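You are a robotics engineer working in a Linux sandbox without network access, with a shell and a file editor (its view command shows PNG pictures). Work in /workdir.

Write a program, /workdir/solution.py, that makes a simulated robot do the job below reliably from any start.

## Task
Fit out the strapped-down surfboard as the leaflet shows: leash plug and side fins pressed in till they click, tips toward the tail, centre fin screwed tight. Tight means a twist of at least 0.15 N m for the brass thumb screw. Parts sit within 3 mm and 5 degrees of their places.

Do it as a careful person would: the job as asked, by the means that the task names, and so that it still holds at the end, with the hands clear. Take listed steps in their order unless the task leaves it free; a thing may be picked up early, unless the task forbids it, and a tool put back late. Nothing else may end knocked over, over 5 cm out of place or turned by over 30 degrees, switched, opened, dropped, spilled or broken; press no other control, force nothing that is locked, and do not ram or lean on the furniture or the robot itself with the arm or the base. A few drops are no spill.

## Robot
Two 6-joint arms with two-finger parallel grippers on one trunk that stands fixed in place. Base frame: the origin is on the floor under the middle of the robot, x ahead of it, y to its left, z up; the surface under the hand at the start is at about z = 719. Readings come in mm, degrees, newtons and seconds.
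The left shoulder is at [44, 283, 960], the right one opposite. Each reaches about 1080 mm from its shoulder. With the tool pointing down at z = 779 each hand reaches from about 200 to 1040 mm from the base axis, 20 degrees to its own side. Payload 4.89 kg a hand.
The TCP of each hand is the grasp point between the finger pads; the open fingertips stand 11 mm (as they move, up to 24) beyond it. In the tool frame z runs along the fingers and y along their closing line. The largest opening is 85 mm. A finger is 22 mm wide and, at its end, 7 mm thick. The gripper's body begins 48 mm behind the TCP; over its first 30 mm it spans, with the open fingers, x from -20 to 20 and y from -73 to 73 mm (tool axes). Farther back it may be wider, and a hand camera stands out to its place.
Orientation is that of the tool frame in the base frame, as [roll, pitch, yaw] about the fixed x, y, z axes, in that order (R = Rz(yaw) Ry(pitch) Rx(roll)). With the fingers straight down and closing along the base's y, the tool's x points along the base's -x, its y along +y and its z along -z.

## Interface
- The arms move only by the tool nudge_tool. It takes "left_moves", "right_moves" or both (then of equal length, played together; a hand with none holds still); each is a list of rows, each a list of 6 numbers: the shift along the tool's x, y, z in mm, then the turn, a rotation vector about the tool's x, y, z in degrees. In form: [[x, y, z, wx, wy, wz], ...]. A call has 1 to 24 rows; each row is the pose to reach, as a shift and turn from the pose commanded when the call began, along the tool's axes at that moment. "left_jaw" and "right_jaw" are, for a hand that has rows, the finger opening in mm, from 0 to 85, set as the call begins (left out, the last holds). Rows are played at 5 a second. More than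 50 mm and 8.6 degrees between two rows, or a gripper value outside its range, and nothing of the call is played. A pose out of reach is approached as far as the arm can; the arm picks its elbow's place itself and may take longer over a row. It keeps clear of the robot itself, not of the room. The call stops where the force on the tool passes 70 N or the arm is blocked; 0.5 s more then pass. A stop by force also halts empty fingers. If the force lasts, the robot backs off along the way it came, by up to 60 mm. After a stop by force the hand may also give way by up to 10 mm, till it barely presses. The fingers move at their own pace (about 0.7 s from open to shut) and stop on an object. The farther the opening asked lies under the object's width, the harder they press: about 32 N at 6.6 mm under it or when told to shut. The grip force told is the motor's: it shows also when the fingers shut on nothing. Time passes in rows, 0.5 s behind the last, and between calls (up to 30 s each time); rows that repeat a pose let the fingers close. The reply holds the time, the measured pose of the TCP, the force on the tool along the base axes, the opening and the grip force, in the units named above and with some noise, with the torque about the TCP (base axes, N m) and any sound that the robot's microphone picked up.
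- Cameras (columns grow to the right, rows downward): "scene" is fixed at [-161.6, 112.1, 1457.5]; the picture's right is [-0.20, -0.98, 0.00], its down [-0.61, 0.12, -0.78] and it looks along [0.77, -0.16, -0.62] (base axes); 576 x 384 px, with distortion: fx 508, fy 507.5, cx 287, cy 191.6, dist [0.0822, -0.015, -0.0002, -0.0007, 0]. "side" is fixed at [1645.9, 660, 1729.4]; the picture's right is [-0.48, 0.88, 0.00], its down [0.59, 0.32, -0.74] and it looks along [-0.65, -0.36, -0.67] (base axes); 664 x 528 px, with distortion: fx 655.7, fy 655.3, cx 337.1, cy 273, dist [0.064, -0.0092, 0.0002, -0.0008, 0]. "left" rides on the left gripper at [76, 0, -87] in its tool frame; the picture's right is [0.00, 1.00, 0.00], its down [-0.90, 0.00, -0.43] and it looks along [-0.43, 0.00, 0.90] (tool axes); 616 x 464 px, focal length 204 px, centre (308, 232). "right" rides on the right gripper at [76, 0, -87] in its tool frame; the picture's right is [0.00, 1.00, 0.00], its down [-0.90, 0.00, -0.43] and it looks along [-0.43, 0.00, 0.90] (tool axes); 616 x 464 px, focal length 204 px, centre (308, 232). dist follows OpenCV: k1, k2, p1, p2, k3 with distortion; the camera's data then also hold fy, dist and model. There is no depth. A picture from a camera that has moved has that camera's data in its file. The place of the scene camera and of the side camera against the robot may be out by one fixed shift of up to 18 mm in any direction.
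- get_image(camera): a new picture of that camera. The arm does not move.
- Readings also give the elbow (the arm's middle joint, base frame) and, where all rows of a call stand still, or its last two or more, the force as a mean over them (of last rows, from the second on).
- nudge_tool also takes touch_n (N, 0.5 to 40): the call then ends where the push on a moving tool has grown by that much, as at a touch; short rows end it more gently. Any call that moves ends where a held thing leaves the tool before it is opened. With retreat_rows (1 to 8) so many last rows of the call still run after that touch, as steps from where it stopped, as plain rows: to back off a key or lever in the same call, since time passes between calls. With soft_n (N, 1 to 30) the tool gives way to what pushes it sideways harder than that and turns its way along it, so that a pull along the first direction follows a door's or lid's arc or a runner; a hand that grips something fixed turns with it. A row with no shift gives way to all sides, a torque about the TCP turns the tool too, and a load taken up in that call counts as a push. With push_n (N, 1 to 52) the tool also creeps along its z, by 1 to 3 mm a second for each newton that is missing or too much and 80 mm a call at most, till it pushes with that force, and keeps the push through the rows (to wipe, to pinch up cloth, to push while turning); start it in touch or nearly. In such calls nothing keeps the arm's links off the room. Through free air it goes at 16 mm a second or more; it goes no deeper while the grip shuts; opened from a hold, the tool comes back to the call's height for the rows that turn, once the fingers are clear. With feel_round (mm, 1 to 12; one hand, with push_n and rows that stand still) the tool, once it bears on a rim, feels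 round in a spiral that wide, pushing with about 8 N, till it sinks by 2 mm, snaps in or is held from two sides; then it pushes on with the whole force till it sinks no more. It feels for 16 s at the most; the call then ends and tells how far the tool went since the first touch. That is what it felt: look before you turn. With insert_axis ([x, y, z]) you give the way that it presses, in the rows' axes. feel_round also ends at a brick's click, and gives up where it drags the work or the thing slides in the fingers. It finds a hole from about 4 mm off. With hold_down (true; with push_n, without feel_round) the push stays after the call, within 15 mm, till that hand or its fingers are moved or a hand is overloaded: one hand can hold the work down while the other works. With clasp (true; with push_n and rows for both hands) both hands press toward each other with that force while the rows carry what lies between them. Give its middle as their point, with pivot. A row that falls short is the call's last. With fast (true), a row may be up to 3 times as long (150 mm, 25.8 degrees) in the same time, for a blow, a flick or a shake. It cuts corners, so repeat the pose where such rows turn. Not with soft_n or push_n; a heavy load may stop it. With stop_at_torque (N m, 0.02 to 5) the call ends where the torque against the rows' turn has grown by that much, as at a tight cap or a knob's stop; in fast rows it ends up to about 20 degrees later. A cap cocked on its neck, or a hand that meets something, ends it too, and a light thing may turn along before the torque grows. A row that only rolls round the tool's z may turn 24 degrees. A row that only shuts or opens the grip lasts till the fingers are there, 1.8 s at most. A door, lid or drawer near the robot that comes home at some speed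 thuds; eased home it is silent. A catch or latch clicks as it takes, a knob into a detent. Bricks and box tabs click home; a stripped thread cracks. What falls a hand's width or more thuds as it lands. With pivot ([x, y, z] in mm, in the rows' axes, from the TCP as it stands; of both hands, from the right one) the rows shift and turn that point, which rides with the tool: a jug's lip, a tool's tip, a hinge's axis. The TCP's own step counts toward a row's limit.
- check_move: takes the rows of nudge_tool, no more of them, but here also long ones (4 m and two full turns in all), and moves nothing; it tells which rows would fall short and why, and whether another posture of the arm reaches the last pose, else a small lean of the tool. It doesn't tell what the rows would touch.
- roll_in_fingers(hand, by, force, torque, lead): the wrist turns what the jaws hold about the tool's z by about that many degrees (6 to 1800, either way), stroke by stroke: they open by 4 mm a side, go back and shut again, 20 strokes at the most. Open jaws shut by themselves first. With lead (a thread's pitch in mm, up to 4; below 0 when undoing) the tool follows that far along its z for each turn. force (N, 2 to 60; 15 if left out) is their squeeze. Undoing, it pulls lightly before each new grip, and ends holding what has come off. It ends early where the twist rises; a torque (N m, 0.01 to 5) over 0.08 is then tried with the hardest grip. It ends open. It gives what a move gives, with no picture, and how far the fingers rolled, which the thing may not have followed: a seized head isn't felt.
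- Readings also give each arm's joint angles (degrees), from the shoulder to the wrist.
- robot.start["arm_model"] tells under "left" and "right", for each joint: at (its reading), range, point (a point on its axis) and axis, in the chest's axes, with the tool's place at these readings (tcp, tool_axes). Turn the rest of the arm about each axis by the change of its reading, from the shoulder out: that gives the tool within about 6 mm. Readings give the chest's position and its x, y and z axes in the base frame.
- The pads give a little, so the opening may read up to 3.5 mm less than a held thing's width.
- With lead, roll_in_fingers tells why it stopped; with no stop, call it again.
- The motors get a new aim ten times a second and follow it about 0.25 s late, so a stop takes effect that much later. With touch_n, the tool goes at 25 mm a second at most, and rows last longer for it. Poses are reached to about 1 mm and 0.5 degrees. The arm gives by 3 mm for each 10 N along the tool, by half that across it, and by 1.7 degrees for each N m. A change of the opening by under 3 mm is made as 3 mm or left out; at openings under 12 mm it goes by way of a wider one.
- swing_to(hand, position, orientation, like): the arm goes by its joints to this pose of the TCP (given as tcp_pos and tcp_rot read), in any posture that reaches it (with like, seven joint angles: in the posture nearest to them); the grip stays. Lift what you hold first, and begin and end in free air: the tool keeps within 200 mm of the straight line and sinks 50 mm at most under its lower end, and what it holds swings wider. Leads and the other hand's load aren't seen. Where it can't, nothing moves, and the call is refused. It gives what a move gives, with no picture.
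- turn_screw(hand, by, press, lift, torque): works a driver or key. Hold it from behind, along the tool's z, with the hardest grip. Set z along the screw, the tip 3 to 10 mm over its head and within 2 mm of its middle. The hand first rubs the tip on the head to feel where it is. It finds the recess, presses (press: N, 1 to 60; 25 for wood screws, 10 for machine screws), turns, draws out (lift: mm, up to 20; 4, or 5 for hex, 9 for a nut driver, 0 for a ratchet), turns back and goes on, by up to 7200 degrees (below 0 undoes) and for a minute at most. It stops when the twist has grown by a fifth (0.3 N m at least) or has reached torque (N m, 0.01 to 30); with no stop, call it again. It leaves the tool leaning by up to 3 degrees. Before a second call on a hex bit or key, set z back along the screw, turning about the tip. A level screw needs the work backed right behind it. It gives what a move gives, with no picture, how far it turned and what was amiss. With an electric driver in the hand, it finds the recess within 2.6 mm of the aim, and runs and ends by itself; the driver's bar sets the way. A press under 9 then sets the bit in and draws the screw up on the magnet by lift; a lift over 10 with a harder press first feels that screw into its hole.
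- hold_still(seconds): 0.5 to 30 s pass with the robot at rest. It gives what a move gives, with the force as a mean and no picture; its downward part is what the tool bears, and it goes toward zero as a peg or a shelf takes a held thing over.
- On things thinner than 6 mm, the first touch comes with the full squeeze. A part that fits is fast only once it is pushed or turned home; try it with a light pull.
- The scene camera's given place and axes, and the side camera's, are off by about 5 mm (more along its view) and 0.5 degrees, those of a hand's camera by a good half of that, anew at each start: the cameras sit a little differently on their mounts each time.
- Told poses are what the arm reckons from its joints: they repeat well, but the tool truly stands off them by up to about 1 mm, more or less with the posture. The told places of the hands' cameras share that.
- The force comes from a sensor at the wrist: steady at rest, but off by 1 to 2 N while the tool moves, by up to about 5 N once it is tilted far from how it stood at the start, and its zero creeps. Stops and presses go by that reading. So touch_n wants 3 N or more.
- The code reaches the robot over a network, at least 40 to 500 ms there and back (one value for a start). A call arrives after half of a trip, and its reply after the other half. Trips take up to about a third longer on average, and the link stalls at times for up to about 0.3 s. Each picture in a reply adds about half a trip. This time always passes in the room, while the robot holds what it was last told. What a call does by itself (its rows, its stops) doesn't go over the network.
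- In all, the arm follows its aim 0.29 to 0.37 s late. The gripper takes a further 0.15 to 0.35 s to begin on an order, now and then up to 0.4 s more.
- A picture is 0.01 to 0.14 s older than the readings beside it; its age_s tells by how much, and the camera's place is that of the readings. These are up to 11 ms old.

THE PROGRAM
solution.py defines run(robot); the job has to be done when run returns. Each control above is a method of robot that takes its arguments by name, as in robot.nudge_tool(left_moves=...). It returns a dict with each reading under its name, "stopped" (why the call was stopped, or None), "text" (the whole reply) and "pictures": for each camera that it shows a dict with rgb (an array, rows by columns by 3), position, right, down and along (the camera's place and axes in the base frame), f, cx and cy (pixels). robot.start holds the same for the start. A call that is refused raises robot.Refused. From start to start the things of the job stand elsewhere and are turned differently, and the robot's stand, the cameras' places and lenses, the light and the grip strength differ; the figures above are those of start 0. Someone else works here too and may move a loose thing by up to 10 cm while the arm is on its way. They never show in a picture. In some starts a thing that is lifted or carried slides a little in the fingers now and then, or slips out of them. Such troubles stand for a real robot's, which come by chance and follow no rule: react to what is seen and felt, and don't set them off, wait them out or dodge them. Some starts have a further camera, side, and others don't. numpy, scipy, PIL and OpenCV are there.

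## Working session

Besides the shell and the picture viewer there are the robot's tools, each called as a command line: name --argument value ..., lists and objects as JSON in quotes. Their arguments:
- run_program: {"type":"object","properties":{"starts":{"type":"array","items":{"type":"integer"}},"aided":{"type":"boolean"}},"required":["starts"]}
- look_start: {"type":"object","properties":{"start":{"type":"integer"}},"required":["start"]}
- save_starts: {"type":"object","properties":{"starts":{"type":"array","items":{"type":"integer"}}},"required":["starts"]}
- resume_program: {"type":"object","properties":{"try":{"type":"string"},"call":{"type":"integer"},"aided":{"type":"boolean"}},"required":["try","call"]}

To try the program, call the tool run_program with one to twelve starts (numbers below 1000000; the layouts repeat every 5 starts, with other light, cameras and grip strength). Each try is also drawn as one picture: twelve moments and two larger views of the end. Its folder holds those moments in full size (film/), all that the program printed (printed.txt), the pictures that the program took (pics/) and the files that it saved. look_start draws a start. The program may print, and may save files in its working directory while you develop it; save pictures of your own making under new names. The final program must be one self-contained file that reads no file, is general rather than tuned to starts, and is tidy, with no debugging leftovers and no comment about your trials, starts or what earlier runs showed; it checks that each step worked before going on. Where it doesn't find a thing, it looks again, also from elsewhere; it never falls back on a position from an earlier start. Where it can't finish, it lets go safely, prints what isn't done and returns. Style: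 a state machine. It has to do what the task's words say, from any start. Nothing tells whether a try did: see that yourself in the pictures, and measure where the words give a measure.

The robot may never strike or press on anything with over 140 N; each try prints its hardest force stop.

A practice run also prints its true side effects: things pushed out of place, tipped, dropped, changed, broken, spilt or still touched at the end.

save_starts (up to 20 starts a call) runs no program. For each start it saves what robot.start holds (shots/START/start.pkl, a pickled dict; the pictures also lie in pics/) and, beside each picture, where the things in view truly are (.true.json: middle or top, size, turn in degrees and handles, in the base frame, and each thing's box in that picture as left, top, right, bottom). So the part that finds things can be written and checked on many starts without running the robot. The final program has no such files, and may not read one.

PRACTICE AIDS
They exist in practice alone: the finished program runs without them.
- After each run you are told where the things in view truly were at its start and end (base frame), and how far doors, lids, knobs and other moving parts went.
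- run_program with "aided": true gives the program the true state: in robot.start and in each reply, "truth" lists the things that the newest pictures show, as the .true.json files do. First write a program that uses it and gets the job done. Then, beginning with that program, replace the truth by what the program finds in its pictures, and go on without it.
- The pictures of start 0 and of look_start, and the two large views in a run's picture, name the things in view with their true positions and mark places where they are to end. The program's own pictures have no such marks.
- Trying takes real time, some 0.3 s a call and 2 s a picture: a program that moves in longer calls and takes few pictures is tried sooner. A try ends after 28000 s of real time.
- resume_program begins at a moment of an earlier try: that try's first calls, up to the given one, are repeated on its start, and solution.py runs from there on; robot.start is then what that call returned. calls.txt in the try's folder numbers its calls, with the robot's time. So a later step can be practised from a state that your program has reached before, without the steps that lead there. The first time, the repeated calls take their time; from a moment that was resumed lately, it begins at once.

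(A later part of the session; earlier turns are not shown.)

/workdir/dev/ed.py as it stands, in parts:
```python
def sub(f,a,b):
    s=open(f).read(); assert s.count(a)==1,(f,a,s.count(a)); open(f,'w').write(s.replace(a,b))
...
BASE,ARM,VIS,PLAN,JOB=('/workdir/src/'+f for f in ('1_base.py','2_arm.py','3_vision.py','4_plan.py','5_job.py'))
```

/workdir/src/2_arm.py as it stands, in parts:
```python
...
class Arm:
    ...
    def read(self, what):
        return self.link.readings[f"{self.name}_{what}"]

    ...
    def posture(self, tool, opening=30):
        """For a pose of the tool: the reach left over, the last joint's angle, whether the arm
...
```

```bash
cd /workdir && cat src/4_plan.py
```

```text
# ------------------------------------------------------------------------------ planning

# hold: the tool's pose in the part's frame; the hand comes and goes along its z by `run_in`.
Grip = namedtuple("Grip", "hold opening width run_in cost by_edges", defaults=[False])
# A pose for a part in the board's frame; `mouth` if its foot goes into the board there.
Place = namedtuple("Place", "pose mouth final")
Move = namedtuple("Move", "cost arm grip source place")


class Part:
    def __init__(self, shape, where, slot=None):
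        self.shape, self.pose, self.slot = shape, where, slot
        self.fitted = False


def face_grips(fin):
    """Pinches of the blade's middle or tip, leaning toward nose or tail, with the palm clear."""
    for (x, z, cost), lean, turn in itertools.product(((0.1, 0.62, 0), (0.34, 0.85, 110)), range(-60, 61, 5), (0, 180)):
        hold = pose(x * fin.height, 0, z * fin.height, ry=lean) @ DOWN @ pose(rz=turn)
        edge = apply(inv(hold), fin.hull)
        back = max(0, -38 - edge[np.abs(edge[:, 0]) < 35, 2].min())
        yield Grip(hold @ pose(z=-back), 26, (1.5, 9.0), 30 - edge[:, 2].min() - back, cost + abs(lean) + turn / 3)


def edge_grips(fin):
    """Grips across the blade's chord: deep and aslant, or square on with the very tips if it lies flat."""
    size = fin.height / ORANGE.height
    flat = 3.5 - fingertip(62 * size)
    for (lean, depth), side, turn in itertools.product(((50, 2), (90, flat)), (1, -1), (90, -90)):
        hold = pose(18 * size, 0, 62 * size, ry=20) @ pose(rx=side * lean) @ DOWN @ pose(z=depth, rz=turn)
        yield Grip(hold, min(85, 85 * size), (50 * size, 72 * size), 55 + depth, 3 * lean + 20 * (side * turn > 0), True)


def round_grips(shape):
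    """Grips across the head from above, from aside or from below, with the fingertips off the ground."""
    tips = [(0, -13, 0), (10, -12.5, 0), (20, -11, 0), (30, -9, 1), (45, -7, 1.5),
            (90, -shape.head / 2, 6), (135, -9.5, 1.5), (150, -7, 1), (180, -4, 0)]
    for (lean, z, beyond), turn, flip in itertools.product(tips, (0, 90) if shape is PLUG else (0,), (0, 180)):
        hold = pose(z=z, rz=turn) @ pose(ry=lean) @ DOWN @ pose(z=beyond - fingertip(24), rz=flip)
        yield Grip(hold, 38, (20.0, 27.0), 26, 2 * min(lean, 45) + turn / 6)


def grips_for(shape):
    if isinstance(shape, Fin):
        return [*face_grips(shape), *edge_grips(shape)]
    return list(round_grips(shape))


def alike(shape, where):
    """The poses that come to the same for a round part that stands on an end."""
    if isinstance(shape, Fin) or abs(where[2, 2]) < 0.9:
        return [where]
    return [where @ pose(rz=turn) for turn in range(0, 360, 180 if shape is PLUG and where[2, 2] > 0 else 20)]


class Bench:
    """What is known of the workplace, and the ways that the arms may take through it."""

    def __init__(self, arms, board):
        self.arms, self.board = arms, board
        self.rack = None
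        self.parts = []

    def stock_rack(self, rack, order):
        self.rack = rack
        self.parts = [Part(fin, rack @ pose(y=y), y) for y, fin in zip(RACK_SLOTS, order)]

    def other(self, arm):
        return self.arms[1 - self.arms.index(arm)]

    @property
    def table(self):
        return self.board[2, 3] - BOARD_OVER_TABLE

    @property
    def far_side(self):
        return -np.sign(inv(self.board)[1, 3])

    def mask(self, view, but):
        """Hides the known parts in a view, but for one."""
        for part in self.parts:
            if part is not but:
                view.hide(apply(part.pose, part.shape.crown), 2)
        return view

    def outside(self, points):
        """How far points lie outside the board and outside the rack, seen from above."""
        x, y, _ = np.moveaxis(apply(inv(self.board), points), -1, 0)
        board = np.maximum(np.abs(y) - np.interp(x, *BOARD_PLAN), x - BOARD_PLAN[0][-1])
        x, y, _ = np.moveaxis(apply(inv(self.rack), points), -1, 0)
        return board, np.max([RACK_PLAN[0][0] - x, x - RACK_PLAN[0][1], np.abs(y) - RACK_PLAN[1][1]], axis=0)

    def ground(self, points):
        """The points of the board, the rack or the table under these."""
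        off_board, off_rack = self.outside(points)
        height = np.select([off_board < 0, off_rack < 0], [self.board[2, 3], self.rack[2, 3] - 1], self.table)
        return points * (1, 1, 0) + height[..., None] * UP

    def clearance(self, balls, arm, ignore):
        """The least room between balls on one arm and the table, board, leaflet, rack, parts and other arm."""
        centres = balls[:, :3]
        x, y, z = apply(inv(self.board), centres).T
        off_board, off_rack = self.outside(centres)
        before_leaflet = 185 + 0.35 * z - self.far_side * y
        rooms = [z + BOARD_OVER_TABLE, np.max([off_board, z, -55 - z], axis=0),
                 np.maximum(off_rack, centres[:, 2] - self.rack[2, 3] + 1),
                 np.max([before_leaflet, z - 185, -130 - x], axis=0)]
        hulls = np.vstack([apply(part.pose, part.shape.hull) for part in self.parts if part is not ignore])
        rooms.append(cKDTree(hulls, balanced_tree=False).query(centres)[0] - 3)
        others = self.other(arm).balls
        rooms.append(np.min(norm(centres[:, None] - others[:, :3], axis=2) - others[:, 3], axis=1))
        return np.min(np.min(rooms, axis=0) - balls[:, 3])

    def room(self, arm, tools, opening, part=None, held=None):
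        """The least room round the arm, and round the part if it is held and may sag, at these poses."""
        balls = [arm.posture(tool, opening).balls for tool in tools]
        if held is not None:
            sag = UP * (12 if isinstance(part.shape, Fin) else 0)
            balls += [np.insert(apply(tool @ held, part.shape.hull) - sag, 3, 3, axis=1) for tool in tools]
        return self.clearance(np.vstack(balls), arm, part)

    def way_over(self, arm, corners, margin, room):
        """The lowest way over a line of poses, rising late and sinking early; None if there is none."""
        stations = corners[:1]
        for corner in corners[1:]:
            stations += arm.sweep(stations[-1], corner)
        line = stations[:1] + rows_through(stations, 28)
        floor = min(corners[0][2, 3], corners[-1][2, 3])

        def lifted(tool, height):
            return arm.within_reach(raised(tool, height - tool[2, 3]), 2)

        heights = np.r_[line[0][2, 3], np.full(len(line) - 2, floor), line[-1][2, 3]]
        for i, tool in enumerate(line):
            while (lack := margin - room([lifted(tool, heights[i])])) > 0:
                heights[i] += max(lack, 6)
                if heights[i] > floor + 500:
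                    return None
        heights = np.minimum(np.maximum.accumulate(heights), np.maximum.accumulate(heights[::-1])[::-1])
        way = [*map(lifted, line, ndimage.maximum_filter(heights, 3)), corners[-1]]
        rows = rows_through(corners[:1] + way, 28)
        clear = room(rows) > min(0, room(corners[:1]) - 1) and all(arm.reaches(row, 0) for row in rows[2:])
        return way if clear else None

    def route(self, arm, goal, opening, part=None, held=None):
        """A clear way to a pose.  A part is carried low and along the fins, so that it could not fall far."""
        def room(tools):
            return self.room(arm, tools, opening, part, held)

        def risk(way):
            points = np.array([tool[:3, 3] for tool in [start] + way])
            drops = (points - self.ground(points))[:, 2]
            return norm(np.diff(points, axis=0), axis=1) @ (20 + drops[1:] - min(drops[0], drops[-1]))

        def over(tool, x, y):
            return placed(tool, apply(self.board, (x, y, 0)))

        start = arm.aim
        lines = [[start, goal]]
        if held is not None:
            (x, y, _), (goal_x, goal_y, _) = apply(inv(self.board), [start[:3, 3], goal[:3, 3]])
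            for lane in (goal_y, -95, -60, 60, 95):
                along = [over(goal, min(x, 140), lane), over(goal, goal_x, lane), goal]
                lines += [[start, *along], [start, over(start, min(x, 160), y), *along]]
        ways = [way for line in lines if (way := self.way_over(arm, line, 20 if held is None else 13, room))]
        if ways:
            return min(ways, key=risk)
        way = self.way_over(arm, [start, arm.upright(arm.base + (520, 0, 140)), goal], 20, room)
        if way is None:
            raise Trouble(f"there is no clear way for the {arm.name} arm")
        return way

    def lookout(self, arm, point, wishes, nearest, part):
        """A free pose from which the hand's camera has a point in plain sight, about from a direction wished."""
        options = []
        for distance, slant, bearing, side in itertools.product(
                nearest + np.arange(0, 200, 60), (55, 40, 22), range(0, 360, 20), (1, -1)):
            frame = placed(self.board, point) @ pose(rz=bearing)
            eye = apply(frame @ pose(rx=side * slant), UP * distance)
            tool = placed(frame @ pose(rx=side * max(0, slant - 38)) @ DOWN, eye) @ pose(*-CAMERA + (distance / 6, 0, 0))
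            astray = np.arccos(np.max(unit(np.array(wishes)) @ unit(eye - point)))
            options.append((astray + distance / 300 + gap(arm.aim, tool)[1] / 400, tool))
        for _, tool in sorted(options, key=lambda option: option[0]):
            if arm.reaches(tool, 12) and self.room(arm, [tool], 85) > 24:
                sight = np.linspace(point, apply(tool, CAMERA), 20)[2:]
                if self.clearance(np.insert(sight, 3, 5, axis=1), arm, part) > 0:
                    return tool
        return None

    def strain(self, arm, grip, part, where):
        """What it costs in reach and room to use a grip on a part at a pose; infinite if it can't be done."""
        tool = where @ grip.hold
        tools = [tool, tool @ pose(z=-grip.run_in / 2), tool @ pose(z=-grip.run_in), raised(tool, 26)]
        if tool[2, 2] > 0.1 or not all(arm.reaches(each, 2) for each in tools):
            return np.inf
        room, posture = self.room(arm, tools, grip.opening, part), arm.posture(tools[-1])
        if room < 0:
            return np.inf
        return 2 * max(0, 14 - posture.slack) + 4 * max(0, 6 - room) + abs(posture.roll) / 20

    def plan(self, part, places, shunned, in_hand=None):
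        """The first move of the cheapest chain of moves that brings a part to the first of these places.

        shunned: arms with grips that have failed; in_hand: the arm and grip that hold the part now.
        """
        holds = list(itertools.product(self.arms, grips_for(part.shape))) + [in_hand] * bool(in_hand)

        def strains(where):
            poses = alike(part.shape, where)
            table = np.array([[self.strain(arm, grip, part, each) for arm, grip in holds] for each in poses])
            return table.min(axis=0), np.array(poses)[table.argmin(axis=0)]

        prices = np.array([200 + grip.cost + sum(80 * np.exp(-gap(grip.hold, failed.hold)[1] / 30)
                                                 for who, failed in shunned if who is arm) for arm, grip in holds])
        here, sources = strains(part.pose)
        if in_hand:
            here = np.r_[np.full(len(holds) - 1, np.inf), 0]
        there, targets = map(np.array, zip(*(strains(self.board @ place.pose) for place in places)))
        hops = np.min(there[:, None] + there + prices, axis=2)
        to_go = np.r_[0, np.full(len(places) - 1, np.inf)]
        for _ in range(3):
            to_go = np.minimum(to_go, np.min(hops + to_go, axis=1))
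        costs = here + prices + there + to_go[:, None]
        i, j = np.unravel_index(costs.argmin(), costs.shape)
        return Move(costs[i, j], *holds[j], sources[j], places[i]._replace(pose=inv(self.board) @ targets[i, j]))
```

```bash
cd /workdir && cat src/5_job.py
```

```text
# ------------------------------------------------------------------------- state machine

class State(Enum):
    SURVEY = auto()
    CALIBRATE = auto()
    STUDY_RACK = auto()
    CHOOSE = auto()
    LOCATE = auto()
    GRASP = auto()
    CARRY = auto()
    SHOW = auto()
    ENTER = auto()
    PRESS_FIN = auto()
    PRESS_PLUG = auto()
    TIGHTEN = auto()
    INSPECT = auto()
    RECOVER = auto()
    SEARCH = auto()
    GIVE_UP = auto()
    FINISH = auto()
    DONE = auto()


Step = namedtuple("Step", "name shape x y")
FASTENING = {PLUG: State.PRESS_PLUG, SCREW: State.TIGHTEN}
SETBACKS_PER_STEP = 8


def leaflet(far):
    """The steps in their order; of each pair of fins, the one beyond the centre fin comes first."""
    return [Step("leash plug", PLUG, 0, 0), Step("centre fin", TEAL, -113.1, 0), Step("thumb screw", SCREW, -201.1, 0),
            Step("far front fin", ORANGE, -300, 135 * far), Step("near front fin", ORANGE, -300, -135 * far),
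            Step("far rear fin", YELLOW, -150, 110 * far), Step("near rear fin", YELLOW, -150, -110 * far)]


def search_pattern(shape):
    """The offsets over which a part that stands on a rim is slid."""
    if isinstance(shape, Fin):
        across = (0.7, 1.4, 0, -0.7, -1.4, -2.1, -2.8, 0.7, 2.1, 2.8, 0)
        return [(x, y) for x in (0, 1.8, -1.8) for y in across]
    angles = np.sqrt(np.arange(2, 70) * 4 * np.pi)
    return np.c_[np.cos(angles), np.sin(angles)] * 0.1 * angles[:, None]


class Job:
    """Each state is the method of its name; it returns the next state or raises Trouble."""

    def __init__(self, robot):
        self.link = Link(robot)
        self.arms = [Arm(self.link, name) for name in ("left", "right")]
        self.bench = None
        self.todo = leaflet(1)
        self.setbacks = 0
        self.arm = self.part = self.grip = None
        self.place = None   # where the part is to go, in the board's frame
        self.mouth = None   # the same in the base frame, as the working hand's camera sees it
        self.held = None    # the part's pose in the tool frame

    def run(self):
        state = State.SURVEY
        while state is not State.DONE:
            try:
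                state = getattr(self, state.name.lower())()
            except Trouble as trouble:
                print(f"{state.name}: {trouble}")
                state = self.after_trouble_in(state)
        print("Not done: " + ", ".join(step.name for step in self.todo) if self.todo else "All parts are fitted.")

    def after_trouble_in(self, state):
        self.setbacks += 1
        if state is State.FINISH:
            return State.DONE
        if state is State.GIVE_UP:
            return State.FINISH
        if self.setbacks > SETBACKS_PER_STEP:
            return State.GIVE_UP
        return state if self.part is None else State.RECOVER

    # ---- moves that several states share

    def other(self, arm):
        return self.arms[1 - self.arms.index(arm)]

    def travel(self, arm, goal, jaw):
        arm.glide(*self.bench.route(arm, goal, max(jaw, arm.opening)), jaw=jaw)

    def park(self, arm):
        rest = arm.upright(arm.base + (390, arm.side * 180, 140))
        if gap(arm.aim, rest)[0] > 20:
            self.travel(arm, rest, arm.opening)

    def look_from(self, arm, tool, jaw=85):
        self.park(self.other(arm))
        self.travel(arm, tool, jaw)
        return arm.look()

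    def holding(self):
        return self.held is not None and self.grip.width[0] < self.arm.opening < self.grip.width[1]

    def check_hold(self):
        if not self.holding():
            raise Trouble(f"the {self.part.shape.name} is not in the fingers")

    def bring(self, tool):
        """Carries the held part to a pose of the tool."""
        self.arm.glide(*self.bench.route(self.arm, tool, self.arm.opening, self.part, self.held), step=30)
        self.check_hold()

    def let_go(self):
        arm = self.arm
        self.held = None
        arm.set_jaw(self.grip.opening)
        arm.glide(arm.within_reach(arm.aim @ pose(z=-self.grip.run_in), 1), step=12)

    def tool_for(self, depth, offset=(0, 0)):
        """The pose of the tool that has the held part's foot this deep in the mouth."""
        return self.mouth @ pose(*offset, self.part.shape.depth - depth) @ inv(self.held)

    def foot(self, tool):
        """The offset and the depth of the held part's foot in the mouth, at this pose of the tool."""
        x, y, z = apply(inv(self.mouth) @ tool @ self.held, -UP * self.part.shape.depth)
        return np.array([x, y]), -z

    def push(self):
        """The force on the tool in the mouth's axes."""
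        return self.arm.force @ self.mouth[:3, :3]

    def bear_down(self, enough):
        """Presses harder step by step, keeping the tool over one spot, till enough() or 50 N; then eases off."""
        arm = self.arm
        spot = arm.tool[:3, 3]
        for _ in range(30):
            drift = (arm.tool[:3, 3] - spot)[:2] * (arm.force[2] > 6)
            arm.move(pose(*(-0.6 * drift), -2.5) @ arm.aim, step=1.3)
            print('   press', (arm.tool[:3, 3] - spot) @ self.mouth[:3, :3], 'tool over mouth', round(arm.tool[2, 3] - self.mouth[2, 3], 1), 'F', self.push(), arm.opening)  # DBG
            done = enough()
            if done or arm.force[2] > 50:
                break
        arm.move(placed(arm.aim, (*spot[:2], arm.tool[2, 3])), step=4)
        return done

    # ---- finding the work

    def survey(self):
        """Finds the board and the rack roughly, in the first pictures or else from other places."""
        arms = {arm.name: arm for arm in self.arms}
        pictures = self.link.robot.start["pictures"]
        if self.setbacks:
            for arm in self.arms:
                out = (380 + 90 * (self.setbacks % 3), arm.side * (-80 + 160 * (self.setbacks % 2)), 220)
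                tool = arm.upright(arm.base + out)
                arm.glide(raised(arm.aim, max(0, tool[2, 3] - arm.aim[2, 3])), tool)
            pictures = {name: self.link.call("get_image", camera=name)["pictures"][name] for name in pictures}
        views = [View(picture, arms.get(name)) for name, picture in pictures.items()]
        fits = [fit for fit in (find_board(view, self.arms[0].base[2] - 150) for view in views) if fit]
        if not fits:
            raise Trouble("the board's fin boxes are not in sight")
        bench = Bench(max(fits, key=lambda fit: fit.count).pose)
        for view in views:
            view.balance(bench.board)
        around = bench.board @ pose(100, 0, RACK_OVER_TABLE - BOARD_OVER_TABLE)
        rack, order, score = find_rack(views, around, 450, 6, range(-180, 180, 10))
        print('survey', len(fits), score, six(inv(bench.board) @ rack))  # DBG
        if score < 0.15:
            raise Trouble("the rack of fins is not in sight")
        bench.stock_rack(rack, order)
        self.bench, self.todo = bench, leaflet(bench.far_side)
        return State.CALIBRATE

    def calibrate(self):
        """Finds each hand camera's true seat, and the board's pose, from views of the flanges."""
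        bench = self.bench
        boards = []
        for arm in sorted(self.arms, key=lambda arm: -norm(arm.base - bench.rack[:3, 3])):
            over = apply(bench.board, (-140 + 10 * self.setbacks, -30 * bench.far_side, 170 + 5 * self.setbacks))
            middle = arm.within_reach(placed(DOWN, over), 35)[:3, 3]
            tools = [arm.upright(middle - UP * drop, roll)
                     for drop, roll in ((0, -50), (0, 120), (115, 120), (115, 30), (115, -60))]
            tools += [arm.upright(middle - UP * 170) @ pose(rx=lean) @ pose(z=-130) for lean in (-28, 28)]
            views = [self.look_from(arm, arm.within_reach(tool, 15)) for tool in tools]
            first = find_board(views[0], bench.board[2, 3]) or find_board(views[1], bench.board[2, 3])
            mount, fit = fit_mount(views, first.pose if first else bench.board)
            print(arm.name, six(mount).round(2), round(fit.share, 2), fit.count, six(fit.pose).round(2))  # DBG
            if fit.share < 0.8 or fit.count < 600:
                raise Trouble(f"the {arm.name} camera's views of the board do not agree")
            arm.mount, arm.calibrated, bench.board = mount, True, fit.pose
            arm.gains = views[1].balance(bench.board)
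            boards.append(fit.pose)
        bench.board = between(*boards, 0.5)
        return State.STUDY_RACK

    def study_rack(self):
        """Finds the rack, its fins, the plug and the screw from close above."""
        bench = self.bench
        arm = min(self.arms, key=lambda arm: norm(arm.base - bench.rack[:3, 3]))
        around = placed(bench.board, (*bench.rack[:2, 3], bench.table + RACK_OVER_TABLE))
        tools = [around @ pose(-20 - 10 * self.setbacks, y, 190 + 15 * self.setbacks) @ DOWN for y in (-120, 0, 110)]
        views = [self.look_from(arm, arm.within_reach(tool, 15)) for tool in tools]
        rack, order, score = find_rack(views, around, 90 + 30 * self.setbacks, 3, range(-180, 180, 4))
        fit = fit_rack(views, rack, dict(zip(RACK_SLOTS, order)), (6, 6, 0.3, 0, 0, 2), (7, 4, 2))
        print(arm.name, 'rack', score, six(inv(rack) @ fit.pose), fit.share, six(inv(bench.board) @ fit.pose))  # DBG
        if score < 0.15 or fit.share < 0.55:
            raise Trouble("the fins in the rack are not made out")
        bench.stock_rack(fit.pose, order)
        for shape in (PLUG, SCREW):
            spots = [*round_spots(views, shape, bench.rack @ pose(z=17), 220), apply(bench.rack, RACK_SCREW)]
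            fits = [fit_part(views, shape, placed(bench.rack, spot), (4, 4, 1, 0, 0, 0), (5, 3, 2)) for spot in spots]
            print(shape.name, [round(fit.share, 2) for fit in fits])  # DBG
            fit = fits[0] if shape is PLUG else fits[-1]
            bench.parts.append(Part(shape, fit.pose))
        self.setbacks = 0
        return State.CHOOSE

    # ---- fetching

    def choose(self):
        """Picks the part, the arm, the grip and the place for the next move."""
        bench = self.bench
        if not self.todo:
            return State.FINISH
        step = self.todo[0]
        parts = [part for part in bench.parts if part.shape is step.shape and not part.fitted]
        for y in (step.y, -step.y):
            self.place = pose(step.x, y)
            target = bench.board @ self.place @ pose(z=max(0, step.shape.depth - 15) + 9 * (step.shape is PLUG))
            plans = [(*bench.best_grip(self.arms, part, part.pose, target), part) for part in parts]
            cost, self.arm, self.grip, self.part = min(plans, key=lambda plan: plan[0])
            if cost < np.inf:
                print(step.name, self.arm.name, 'cost', cost, 'slot', self.part.slot, 'final', self.final)  # DBG
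                return State.LOCATE
        raise Trouble(f"no arm can bring the {step.shape.name} to its place")

    @property
    def final(self):
        """Whether the part goes to its own place, not to one from which it is taken anew."""
        return np.allclose(self.place[:2, 3], (self.todo[0].x, self.todo[0].y))

    def locate(self):
        """Brings the open hand up to the part and sees where that is now."""
        arm, grip, part, bench = self.arm, self.grip, self.part, self.bench
        ready = grip.hold @ pose(z=-grip.run_in)
        if isinstance(part.shape, Round):
            views = []
            for tool in (ready @ pose(x=-15, z=-65), ready):
                views.append(self.look_from(arm, arm.within_reach(part.pose @ tool, 1), grip.opening))
                fit = fit_part(views, part.shape, part.pose, (3, 3, 0.7, 0, 0, 0), (5, 3, 2))
                print('  located', six(inv(part.pose) @ fit.pose), round(fit.share, 2), fit.pose[:3, 3], truth_of(part))  # DBG
                if fit.share < 0.6:
                    raise Trouble(f"the {part.shape.name} is no longer where it was")
                part.pose = fit.pose
            if part.shape is PLUG:
                part.pose = part.pose @ pose(rz=find_bar(views[0], part.pose)[0])
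        else:
            view = self.look_from(arm, part.pose @ ready, grip.opening)
            if part.slot is not None:
                stock = {other.slot: other.shape for other in bench.parts if other.slot is not None}
                fit = fit_rack([view], bench.rack, stock, (1, 1, 0.3, 0, 0, 0.2), (3, 2))
                print('  located', six(inv(part.pose) @ fit.pose @ pose(y=part.slot)), round(fit.share, 2), fit.count)  # DBG
                part.pose = fit.pose @ pose(y=part.slot)
        return State.GRASP

    def grasp(self):
        """Shuts the fingers on the part and lifts it clear."""
        arm, grip, part = self.arm, self.grip, self.part
        if not arm.move(part.pose @ grip.hold, step=5, touch=6):
            raise Trouble(f"the hand met something at the {part.shape.name}")
        offset = six(inv(arm.tool) @ part.pose @ grip.hold)
        arm.set_jaw(0)
        print('  shut', arm.opening, arm.read('gripper_force'), arm.force, six(inv(arm.aim) @ arm.tool))  # DBG
        self.held = pose(*(offset * (1, 0, 1, 0, 1, 0))) @ inv(grip.hold)
        self.check_hold()
        part.slot = None
        arm.glide(raised(arm.aim, 26), step=4)
        return State.CARRY

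    def carry(self):
        """Brings the part over its mouth, and sees where exactly that is."""
        arm, part, bench = self.arm, self.part, self.bench
        self.mouth = bench.board @ self.place
        self.bring(arm.within_reach(self.tool_for(-40), 2))
        arm.glide(self.tool_for(-20), step=5, touch=5)
        view = arm.look()
        self.check_hold()
        if self.grip.opening > 80:
            fit = fit_part([view], part.shape, arm.tool @ self.held, (3, 1, 2, 0.5, 4, 0.3), (8, 4, 2))
            print('  in hand', six(inv(arm.tool @ self.held) @ fit.pose), round(fit.share, 2))  # DBG
            self.held = inv(arm.tool) @ fit.pose
        print('  expect', expect(part, arm.tool @ self.held), arm.opening, truth_of(part, arm.tool @ self.held))  # DBG
        view.hide(apply(arm.tool @ self.held, part.shape.hull), 2)
        self.mouth = board_near(view, bench.board, self.place) @ self.place
        if part.shape is SCREW:
            fit = fit_pose([(view, ring_edges((0, 0, -0.7), 2.3, 24), any_edge)], self.mouth, (1, 0.5, 0, 0, 0, 0), (3, 2))
            print('  hole', six(inv(self.mouth) @ fit.pose), round(fit.share, 2), fit.count)  # DBG
            self.mouth = fit.pose
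        return State.ENTER

    def show(self):
        """Holds the part up to the other hand's camera, to learn how it now sits in the fingers."""
        arm, part, helper = self.arm, self.part, self.other(self.arm)
        arm.glide(arm.within_reach(raised(arm.aim, 26), 1), step=5)
        self.bring(placed(DOWN, np.array([arm.base[0] + 470, 0, self.bench.table + 400])))
        middle = apply(arm.tool @ self.held, part.shape.hull).mean(axis=0)
        eye = middle + (-20, 225 * helper.side, 60)
        self.travel(helper, placed(DOWN @ pose(rx=50 * helper.side), eye) @ pose(*-CAMERA), 85)
        view = helper.look()
        for block in hand_blocks(arm.opening):
            view.hide(apply(arm.tool, block), 2)
        self.park(helper)
        fit = fit_part([view], part.shape, arm.tool @ self.held, (8, 0, 8, 0, 8, 0), (18, 12, 6, 3, 2))
        print('  shown', six(inv(arm.tool @ self.held) @ fit.pose), round(fit.share, 2), fit.count, expect(part, fit.pose), truth_of(part, fit.pose))  # DBG
        if fit.share < 0.5:
            raise Trouble(f"the {part.shape.name} is not made out in the fingers")
        self.held = inv(arm.tool) @ fit.pose
        return State.CARRY

    # ---- fitting

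    def enter(self):
        """Lowers the part's foot into the mouth; where it meets the rim, it is slid about till it sinks."""
        arm, shape = self.arm, self.part.shape
        arm.move(self.tool_for(-2), step=2, touch=4)
        offsets = iter(search_pattern(shape))
        offset, depth, rim = np.zeros(2), self.foot(arm.aim)[1], 0.0
        while True:
            arm.move(self.tool_for(depth, offset), step=1.2, rest=3)
            self.check_hold()
            (at, sunk), push = self.foot(arm.tool), self.push()
            print('   aim', np.array(offset), round(depth, 1), 'at', at, round(sunk, 1), 'F', push)  # DBG
            walled_in = norm(push[:2]) > 2.5 + 1.2 * abs(push[2])
            if sunk - rim > shape.entry or walled_in:
                break
            if push[2] < 2.2 and depth < 12:
                depth += 1.5
                continue
            rim, offset = min(rim, sunk), next(offsets, None)
            if offset is None or rim < (-2.5 if isinstance(shape, Fin) else -12):
                raise Trouble(f"the {shape.name} does not go in")
            depth -= 0.3 * (push[2] - 4)
        self.mouth = self.mouth @ pose(*(at + 0.2 * push[:2]))
        arm.move(self.tool_for(depth), rest=3)
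        if isinstance(shape, Fin):
            return State.PRESS_FIN
        self.part.pose = arm.tool @ self.held
        self.let_go()
        return FASTENING[shape]

    def press_fin(self):
        """Presses a side fin till it clicks and the centre fin till it bottoms; one that moves on is only stood in."""
        shape, clicks = self.part.shape, self.link.clicks()
        needed = 1 if self.final and shape is not TEAL else 0
        least = 12 if self.final else 1.5
        self.arm.move(self.tool_for(11), step=2, touch=5, rest=3)
        print('   deep', self.foot(self.arm.tool), self.push())  # DBG
        if not self.bear_down(lambda: self.link.clicks() >= clicks + needed and self.arm.force[2] > least):
            raise Trouble(f"the {shape.name} did not go home")
        self.part.pose = raised(self.bench.board @ self.place, 0 if self.final else 1.2)
        self.let_go()
        return State.INSPECT

    def stand_over(self, height):
        """Sets the hand that reaches best upright over the plug or screw, and checks that it stands in its mouth."""
        part, bench = self.part, self.bench
        self.place = pose(*self.place[:3, 3])
        tool = bench.board @ self.place @ pose(z=fingertip(36) + height + 10) @ DOWN
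        self.arm = max(self.arms, key=lambda arm: min(8, arm.posture(tool).slack) + (arm is self.arm))
        view = self.look_from(self.arm, tool, 36)
        fit = fit_part([view], part.shape, raised(bench.board @ self.place, height), (1, 1, 2, 0, 0, 0), (6, 3, 2))
        print('  standing', six(inv(bench.board @ self.place) @ fit.pose), fit.share, find_bar(view, fit.pose), truth_of(part))  # DBG
        if fit.share < 0.5:
            raise Trouble(f"the {part.shape.name} does not stand in its place")
        view.hide(apply(fit.pose, part.shape.hull), 2)
        self.mouth = board_near(view, bench.board, self.place) @ self.place

    def press_plug(self):
        """Presses the plug with the shut fingers till it clicks and lies low."""
        self.stand_over(14)
        arm, clicks = self.arm, self.link.clicks()
        arm.set_jaw(0)
        arm.move(self.mouth @ pose(z=fingertip(0) - 3) @ DOWN, step=2, touch=3)
        home = self.mouth[2, 3] + PLUG.seated + fingertip(0)
        clicked = self.bear_down(lambda: self.link.clicks() > clicks and arm.force[2] > 20)
        proud = arm.tool[2, 3] - home
        print('   clicked', clicked, 'proud', proud)  # DBG
        arm.glide(raised(arm.aim, 40), step=10)
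        if proud > 2:
            raise Trouble("the leash plug did not go home")
        self.part.pose = raised(self.mouth, PLUG.seated)
        return State.INSPECT

    def tighten(self):
        """Rolls the screw in the fingers till the twist is well over what counts as tight."""
        self.stand_over(22.5)
        arm = self.arm
        arm.glide(self.mouth @ pose(z=fingertip(24) + 14) @ DOWN, step=4, touch=5)
        for _ in range(6):
            stopped = self.link.call("roll_in_fingers", hand=arm.name, by=720, force=20, torque=0.25, lead=0.4)["stopped"]
            print('   roll', self.link.readings.get('fingers rolled'), stopped, arm.tool[:3, 3] - self.mouth[:3, 3], arm.force)  # DBG
            if stopped:
                break
        arm.reset_aim()
        arm.glide(arm.within_reach(raised(arm.aim, 25), 1), step=8)
        if "rose to the torque" not in str(stopped):
            raise Trouble("the thumb screw did not come tight")
        self.part.pose = raised(self.mouth, SCREW.seated)
        return State.INSPECT

    def inspect(self):
        """Looks at the part from aside, and from the other side if need be, to see that it sits in its place."""
        bench, part, shape = self.bench, self.part, self.part.shape
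        aside = 125 if isinstance(shape, Fin) else 75
        inward = -1 if self.place[1, 3] * bench.far_side >= 0 else 1
        for side in (inward, -inward):
            tool = bench.lookout(self.arm, part.pose[:3, 3], (side * aside, -side * aside), 60)
            view = self.look_from(self.arm, tool, 30)
            seat = raised(board_near(view, bench.board, self.place) @ self.place, shape.seated)
            fit = fit_seated(view, shape, seat)
            distance, angle = gap(seat, fit.pose)
            print('  seated', shape.name, six(inv(seat) @ fit.pose), round(fit.share, 2), fit.count, six(inv(seat) @ tool)[:3], truth_of(part, seat))  # DBG
            if fit.share > 0.5 and distance < (3 if self.final else 5) and angle < 4:
                break
        else:
            raise Trouble(f"the {shape.name} is not seen in its place")
        if self.final:
            part.fitted, self.setbacks = True, 0
            self.todo.pop(0)
        return State.CHOOSE

    # ---- setbacks and the end

    def recover(self):
        """Frees the hand after a setback, and has the part looked at anew, in the fingers or where it lies."""
        self.link.call("hold_still", seconds=2)
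        for arm in self.arms:
            arm.reset_aim()
        if self.holding():
            return State.SHOW
        if self.held is not None:
            self.part.pose = self.arm.tool @ self.held
        self.let_go()
        return State.SEARCH

    def search(self):
        bench, part = self.bench, self.part
        if part in bench.parts:
            bench.parts.remove(part)
        point = np.array([*part.pose[:2, 3], bench.board[2, 3]])
        print('Lost at', part.shape.name, apply(inv(bench.board), part.pose[:3, 3]))  # DBG
        for x, y in ((25, -90), (25, 70), (190, 0)):
            self.look_from(self.arm, self.arm.within_reach(placed(bench.board, point) @ pose(x, y * bench.far_side, 210) @ DOWN, 15))
            for t in REC[0].truth or []:  # DBG
                if part.shape.name in t['name'] and y >= 0 and not any(norm(apply(p.pose, (12, 0, 49)) - t['centre']) < 9 for p in bench.parts): print('Lies', apply(inv(bench.board), t['centre']), t['yaw'] - round(heading(bench.board[:3, 0])), t['tilt'], np.array(t['foot_top_z']) - bench.board[2, 3])  # DBG
        for arm in self.arms:  # DBG
            self.park(arm)  # DBG
        self.link.call("get_image", camera="scene")  # DBG
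        self.todo.pop(0)  # DBG
        return State.CHOOSE

    def give_up(self):
        """Lowers what is still held till it rests on the bare table, and lets go."""
        if self.held is not None:
            if self.holding():
                spot = self.bench.board @ pose(140, 0, -BOARD_OVER_TABLE)
                self.arm.glide(self.arm.within_reach(raised(self.arm.aim, 26), 1), step=5)
                self.bring(raised(spot, 70) @ inv(self.held))
                self.arm.move(spot @ inv(self.held), step=4, touch=4)
            self.let_go()
        return State.FINISH

    def finish(self):
        """Takes both hands clear of the work."""
        for arm in self.arms if self.bench else ():
            self.park(arm)
        return State.DONE


def run(robot):
    Job(robot).run()
```

```bash
cd /workdir && cat dev/build.sh dev/wrap.py dev/ed.py dev/off.py dev/mont.py
```

```text
#!/bin/bash
# build.sh [final | extra files]
cd /workdir
if [ "$1" = final ]; then cat src/*.py | grep -v '# DBG$' > solution.py; else cat src/*.py "$@" dev/wrap.py > solution.py; fi
python3 -c "
import ast;ast.parse(open('solution.py').read());exec(open('solution.py').read(),{})" && wc -l solution.py


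# ======================= development wrapper (not part of the final program)
import pickle as _pk, traceback as _tb, re as _re
np.set_printoptions(precision=2, suppress=True, linewidth=200)
_run = run
class _Rec:
    def __init__(s, robot):
        s._r = robot; s.start = robot.start; s.Refused = robot.Refused; s.log = []; s.truth = robot.start.get('truth'); s.n = 0
        s._keep('start', {}, robot.start)
    def _keep(s, name, kw, r):
        d = dict(r)
        d['pictures'] = {k: {**p, 'rgb': cv2.imencode('.png', np.asarray(p['rgb']))[1].tobytes()} for k, p in r.get('pictures', {}).items()}
        s.log.append((name, kw, d, _STATE[0]))
    def __getattr__(s, name):
        def f(**kw):
            s.n += 1
            try:
                r = getattr(s._r, name)(**kw)
            except s.Refused as e:
                s.log.append((name, kw, str(e), _STATE[0])); raise
            s._keep(name, kw, r)
            if name == 'get_image' and r.get('truth'): s.truth = r['truth']
            x = [l for l in r['text'].split('\n') if _re.match('heard|stopped', l)]
            if x: print('      #%d' % s.n, name, [l[:150] for l in x])
            return r
        return f
_STATE = ['']
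REC = [None]
def truth_of(part, near=None):
    T = [t for t in (REC[0].truth or []) if part.shape.name in t['name']]
    if near is not None and T: T = [min(T, key=lambda t: norm(np.array(t['centre']) - apply(near, part.shape.hull).mean(0)))]
    return ' '.join('T%s y%d t%d f%d' % (np.array(t['centre'], int), t['yaw'], t['tilt'], t['foot_top_z'][0]) for t in T)
def expect(part, where):
    h = part.shape.hull
    return 'E%s y%.1f t%.1f f%.1f' % (apply(where, (h.max(0) + h.min(0)) / 2).round(1), heading(where[:3, 0]), tilt(where), apply(where, h)[:, 2].min())
import builtins as _b
_LINES = []
def print(*a):
    line = ' '.join(str(x) for x in a); _LINES.append(line)
    if _re.match(r'[A-Z]|  shown', line) or _re.search('thud|crack|force on the tool passed|blocked|left the', line): _b.print(line[:1500 if 'Traceback' in line else 220])
def _wrap_state(name):
    f = getattr(Job, name)
    def g(self):
        _STATE[0] = name
        if name not in QUIET: print('== #%d t=%.0f %s' % (REC[0].n, self.link.readings['t'], name))
        return f(self)
    setattr(Job, name, g)
QUIET = ()
for _s in State:
    if hasattr(Job, _s.name.lower()): _wrap_state(_s.name.lower())
def run(robot):
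    REC[0] = rec = _Rec(robot)
    try:
        _run(rec)
    except Exception:
        print(_tb.format_exc())
    finally:
        open('dbg.txt', 'w').write('\n'.join(_LINES) + '\n')
        _b.print('snaps', sum('snap' in l for l in _LINES), 'tight', sum('rose to the torque' in l and '#' in l for l in _LINES))
        _pk.dump(rec.log, open('log.pkl', 'wb'))

def sub(f,a,b):
    s=open(f).read(); assert s.count(a)==1,(f,a,s.count(a)); open(f,'w').write(s.replace(a,b))
def cut(f,a,b,new):
    s=open(f).read(); i=s.index(a); j=s.index(b,i) if b else len(s); open(f,'w').write(s[:i]+new+s[j:])
BASE,ARM,VIS,PLAN,JOB=('/workdir/src/'+f for f in ('1_base.py','2_arm.py','3_vision.py','4_plan.py','5_job.py'))
import sys,pickle,json,time,types,glob
for f in sorted(glob.glob('/workdir/src/*.py')): exec(compile(open(f).read(),f,'exec'))
np.set_printoptions(precision=2,suppress=True,linewidth=170)
def save(f,im): cv2.imwrite(f,np.ascontiguousarray(np.clip(im,0,255).astype(np.uint8)[...,::-1]))
def overlay(view,pts,scale=2,crop=None,col=(0,255,0)):
    px=view.project(pts); im=view.rgb.copy(); im[view.hidden>0]=im[view.hidden>0]*0.7+(0,0,40)
    x0=y0=0
    if crop:
        c=np.median(px,axis=0).astype(int); x0=int(np.clip(c[0]-crop,0,im.shape[1]-2*crop)); y0=int(np.clip(c[1]-crop,0,im.shape[0]-2*crop)); im=im[y0:y0+2*crop,x0:x0+2*crop]
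    im=np.ascontiguousarray(np.clip(cv2.resize(im,None,fx=scale,fy=scale,interpolation=cv2.INTER_CUBIC),0,255).astype(np.uint8))
    for p in (px-(x0,y0)+0.5)*scale-0.5:
        if abs(p).max()<1e4: cv2.circle(im,(int(round(p[0])),int(round(p[1]))),1,col,-1)
    return im
def tile(ims,cols):
    h=max(i.shape[0] for i in ims); w=max(i.shape[1] for i in ims)
    ims=[np.pad(i,((0,h-i.shape[0]),(0,w-i.shape[1]),(0,0))) for i in ims]
    while len(ims)%cols: ims.append(ims[0]*0)
    return np.vstack([np.hstack(ims[i:i+cols]) for i in range(0,len(ims),cols)])
def old_views(run,mount=(0.3,-3.7,-1.2,0,-0.39,0)):
    s=pickle.load(open('/workdir/shots/0/start.pkl','rb')); link=Link(types.SimpleNamespace(start=s)); arms={n:Arm(link,n) for n in('left','right')}
    arms['left'].mount=pose(*mount); arms['left'].calibrated=True
    V=[]
    for d in pickle.load(open(f'/workdir/runs/{run}_start0/shots.pkl','rb')):
        link.readings=d['reading']; v=View(d,arms[d['hand']]); v.tag=d['tag']; v.truth=d['truth']; v.reading=d['reading']; V.append(v)
    return V,arms
def load(run):
    log=pickle.load(open(glob.glob(f'/workdir/runs/{run}/log.pkl')[0],'rb'))
    for n,kw,r,st in log:
        if isinstance(r,dict):
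            for p in r['pictures'].values(): p['rgb']=cv2.imdecode(np.frombuffer(p['rgb'],np.uint8),1)
    return log
class End(BaseException): pass
class Replay:
    class Refused(Exception): pass
    def __init__(s,log,upto=None): s.log=log; s.start=log[0][2]; s.n=0; s.upto=upto or len(log)-1
    def __getattr__(s,name):
        def f(**kw):
            s.n+=1
            if s.n>s.upto or s.log[s.n][0]!=name: raise End(s.n)
            if isinstance(s.log[s.n][2],str): raise s.Refused(s.log[s.n][2])
            return s.log[s.n][2]
        return f
def views_of(run):
    """all views of a run, with the mounts that it printed"""
    import re
    log=load(run); link=Link(types.SimpleNamespace(start=log[0][2])); arms={n:Arm(link,n) for n in('left','right')}; V={}; boards={}
    for l in open((glob.glob(f'/workdir/runs/{run}/dbg.txt')+[f'/workdir/runs/{run}/printed.txt'])[0]):
        m=re.match(r'(left|right) \[(.*?)\].*\[(.*?)\]',l)
        if m: a=arms[m[1]]; a.mount=pose(*map(float,m[2].split()[:6])); a.calibrated=True; boards[m[1]]=pose(*map(float,m[3].split()))
    k={'left':0,'right':0}
    for i,(n,kw,r,st) in enumerate(log):
        if isinstance(r,str): continue
        if 'left_tcp_pos' in r: link.readings=r
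        if n=='get_image':
            c=kw['camera']; v=View(r['pictures'][c],arms.get(c)); v.state=st; v.truth=r.get('truth'); v.name=c; v.n=i; V[i]=v
            if c in k:
                k[c]+=1
                if k[c]==2 and c in boards: v.balance(boards[c]); arms[c].gains=v.gains
    return V,boards,log
import sys,cv2,numpy as np
# usage: out cols scale files...
out,cols,sc=sys.argv[1],int(sys.argv[2]),float(sys.argv[3]); fs=sys.argv[4:]
rot='rot' in out
ims=[]
for f in fs:
    im=cv2.imread(f)
    if rot: im=im[::-1,::-1]
    im=cv2.resize(im,(int(616*sc),int(464*sc)),interpolation=cv2.INTER_CUBIC if sc>1 else cv2.INTER_AREA)
    cv2.putText(im,f[-28:],(4,14),0,0.45,(0,255,0),1); ims.append(im)
while len(ims)%cols: ims.append(ims[0]*0)
cv2.imwrite(out,np.vstack([np.hstack(ims[i:i+cols]) for i in range(0,len(ims),cols)]))
```

```bash
cd /workdir && python3 - <<'E'
exec(open('dev/ed.py').read())
sub(ARM,'''    @property
    def force(self):''','''    @property
    def balls(self):
        return self.posture(self.aim, self.opening).balls

    @property
    def force(self):''')
E
ls runs | tail -40; for r in 011_start8 012_start16 012_start19 013_start20 013_start21 013_start23 013_start28 013_start31; do echo == $r; grep -n "Lost at\|^Lies\| search" runs/$r/dbg.txt; done
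```

```text
005_start0
006_start0
007_start0
008_start0
008_start2
008_start3
008_start4
009_start0
010_start1
010_start2
010_start3
010_start4
011_start10
011_start11
011_start12
011_start13
011_start3
011_start5
011_start6
011_start7
011_start8
011_start9
012_start14
012_start15
012_start16
012_start17
012_start18
012_start19
013_start20
013_start21
013_start22
013_start23
013_start24
013_start25
013_start26
013_start27
013_start28
013_start29
013_start30
013_start31
== 011_start8
== 012_start16
21:== #54 t=134 search
22:Lost at leash plug [225.44 -95.83  58.5 ]
23:Lies [ 257.28 -112.05  -62.91] -108.0 0 [-71.91 -53.91]
== 012_start19
21:== #54 t=126 search
22:Lost at leash plug [ 1.6  -1.09 58.26]
23:Lies [ 47.54  -5.32 -81.58] -146.0 180 [-90.58 -72.58]
93:== #137 t=474 search
94:Lost at orange side fin [-159.91   63.87  180.18]
95:Lies [-76.15  38.94  63.42] -121.0 0 [ -0.58 126.42]
96:Lies [366.48  36.68 -22.58] -121.0 0 [-86.58  40.42]
== 013_start20
111:== #150 t=484 search
112:Lost at orange side fin [-163.65   61.5   179.89]
113:Lies [-90.53 109.52   2.63] 1.0 91 [-2.37  6.63]
114:Lies [-90.53 109.52   2.63] 1.0 91 [-2.37  6.63]
125:== #169 t=530 search
126:Lost at orange side fin [346.11  36.57  54.44]
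127:Lies [-90.53 109.52   2.63] 1.0 91 [-2.37  6.63]
128:Lies [366.27  38.25 -22.37] 0.0 0 [-86.37  40.63]
129:Lies [-90.53 109.52   2.63] 1.0 91 [-2.37  6.63]
130:Lies [366.27  38.25 -22.37] 0.0 0 [-86.37  40.63]
141:== #188 t=576 search
142:Lost at yellow side fin [ 356.28 -172.64  145.74]
143:Lies [ 330.67 -159.23  -10.37] 9.0 38 [-83.37  63.63]
144:Lies [363.64 -14.09 -33.37] 0.0 0 [-86.37  19.63]
145:Lies [ 330.67 -159.23  -10.37] 9.0 38 [-83.37  63.63]
146:Lies [363.64 -14.09 -33.37] 0.0 0 [-86.37  19.63]
149:== #199 t=597 search
150:Lost at yellow side fin [ 356.28 -172.64  145.74]
151:Lies [ 330.67 -159.23  -10.37] 9.0 38 [-83.37  63.63]
152:Lies [363.64 -14.09 -33.37] 0.0 0 [-86.37  19.63]
153:Lies [ 330.67 -159.23  -10.37] 9.0 38 [-83.37  63.63]
154:Lies [363.64 -14.09 -33.37] 0.0 0 [-86.37  19.63]
157:== #210 t=620 search
158:Lost at yellow side fin [ 356.28 -172.64  145.74]
159:Lies [ 330.67 -159.23  -10.37] 9.0 38 [-83.37  63.63]
160:Lies [363.64 -14.09 -33.37] 0.0 0 [-86.37  19.63]
161:Lies [ 330.67 -159.23  -10.37] 9.0 38 [-83.37  63.63]
162:Lies [363.64 -14.09 -33.37] 0.0 0 [-86.37  19.63]
165:== #221 t=642 search
166:Lost at yellow side fin [ 356.28 -172.64  145.74]
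167:Lies [ 330.67 -159.23  -10.37] 9.0 38 [-83.37  63.63]
168:Lies [363.64 -14.09 -33.37] 0.0 0 [-86.37  19.63]
169:Lies [ 330.67 -159.23  -10.37] 9.0 38 [-83.37  63.63]
170:Lies [363.64 -14.09 -33.37] 0.0 0 [-86.37  19.63]
173:== #232 t=665 search
174:Lost at yellow side fin [ 356.28 -172.64  145.74]
175:Lies [ 330.67 -159.23  -10.37] 9.0 38 [-83.37  63.63]
176:Lies [363.64 -14.09 -33.37] 0.0 0 [-86.37  19.63]
177:Lies [ 330.67 -159.23  -10.37] 9.0 38 [-83.37  63.63]
178:Lies [363.64 -14.09 -33.37] 0.0 0 [-86.37  19.63]
181:== #243 t=687 search
182:Lost at yellow side fin [ 356.28 -172.64  145.74]
183:Lies [ 330.67 -159.23  -10.37] 9.0 38 [-83.37  63.63]
184:Lies [363.64 -14.09 -33.37] 0.0 0 [-86.37  19.63]
185:Lies [ 330.67 -159.23  -10.37] 9.0 38 [-83.37  63.63]
186:Lies [363.64 -14.09 -33.37] 0.0 0 [-86.37  19.63]
== 013_start21
186:== #225 t=610 search
187:Lost at orange side fin [-299.02 -135.52  233.97]
188:Lies [-246.7   -77.01    2.16] -15.0 91 [-1.84  7.16]
189:Lies [-246.7   -77.01    2.16] -15.0 91 [-1.84  7.16]
222:== #270 t=709 search
223:Lost at yellow side fin [-150.  110.    0.]
224:Lies [-141.53  109.23   39.16] 0.0 0 [-13.84  92.16]
225:Lies [363.26 -14.7  -32.84] 0.0 0 [-85.84  20.16]
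226:Lies [-141.53  109.23   39.16] 0.0 0 [-13.84  92.16]
227:Lies [363.26 -14.7  -32.84] 0.0 0 [-85.84  20.16]
== 013_start23
81:== #113 t=234 search
82:Lost at thumb screw [ 259.23 -170.74   96.62]
83:Lies [  274.88 -1331.12  -801.81] 147.0 62 [-819.81 -782.81]
84:Lies [  274.88 -1331.12  -801.81] 147.0 62 [-819.81 -782.81]
211:== #253 t=531 search
212:Lost at yellow side fin [ 354.71 -172.08   76.78]
213:Lies [ 363.61 -173.65  -32.81] 0.0 0 [-85.81  20.19]
214:Lies [363.38 -15.03 -32.81] 0.0 0 [-85.81  20.19]
215:Lies [ 363.61 -173.65  -32.81] 0.0 0 [-85.81  20.19]
216:Lies [363.38 -15.03 -32.81] 0.0 0 [-85.81  20.19]
== 013_start28
21:== #51 t=121 search
22:Lost at leash plug [209.76 -85.31  57.89]
23:Lies [213.08 -75.55 -80.12] 81.0 180 [-89.12 -71.12]
24:Lies [213.08 -75.55 -80.12] 81.0 180 [-89.12 -71.12]
251:== #302 t=869 search
252:Lost at yellow side fin [-150.  110.    0.]
253:Lies [-141.42  110.17   39.88] 0.0 0 [-13.12  92.88]
254:Lies [363.72 -14.26 -32.12] 0.0 0 [-85.12  20.88]
255:Lies [-141.42  110.17   39.88] 0.0 0 [-13.12  92.88]
256:Lies [363.72 -14.26 -32.12] 0.0 0 [-85.12  20.88]
== 013_start31
139:== #179 t=541 search
140:Lost at orange side fin [328.82  29.4   55.32]
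141:Lies [370.85  32.31 -17.18] 1.0 9 [-90.18  54.82]
142:Lies [370.85  32.31 -17.18] 1.0 9 [-90.18  54.82]
174:== #223 t=637 search
175:Lost at yellow side fin [-150.  110.    0.]
176:Lies [-140.7   108.32   38.82] 0.0 0 [-14.18  91.82]
177:Lies [363.78 -16.87 -33.18] 0.0 0 [-86.18  19.82]
178:Lies [-140.7   108.32   38.82] 0.0 0 [-14.18  91.82]
179:Lies [363.78 -16.87 -33.18] 0.0 0 [-86.18  19.82]
```

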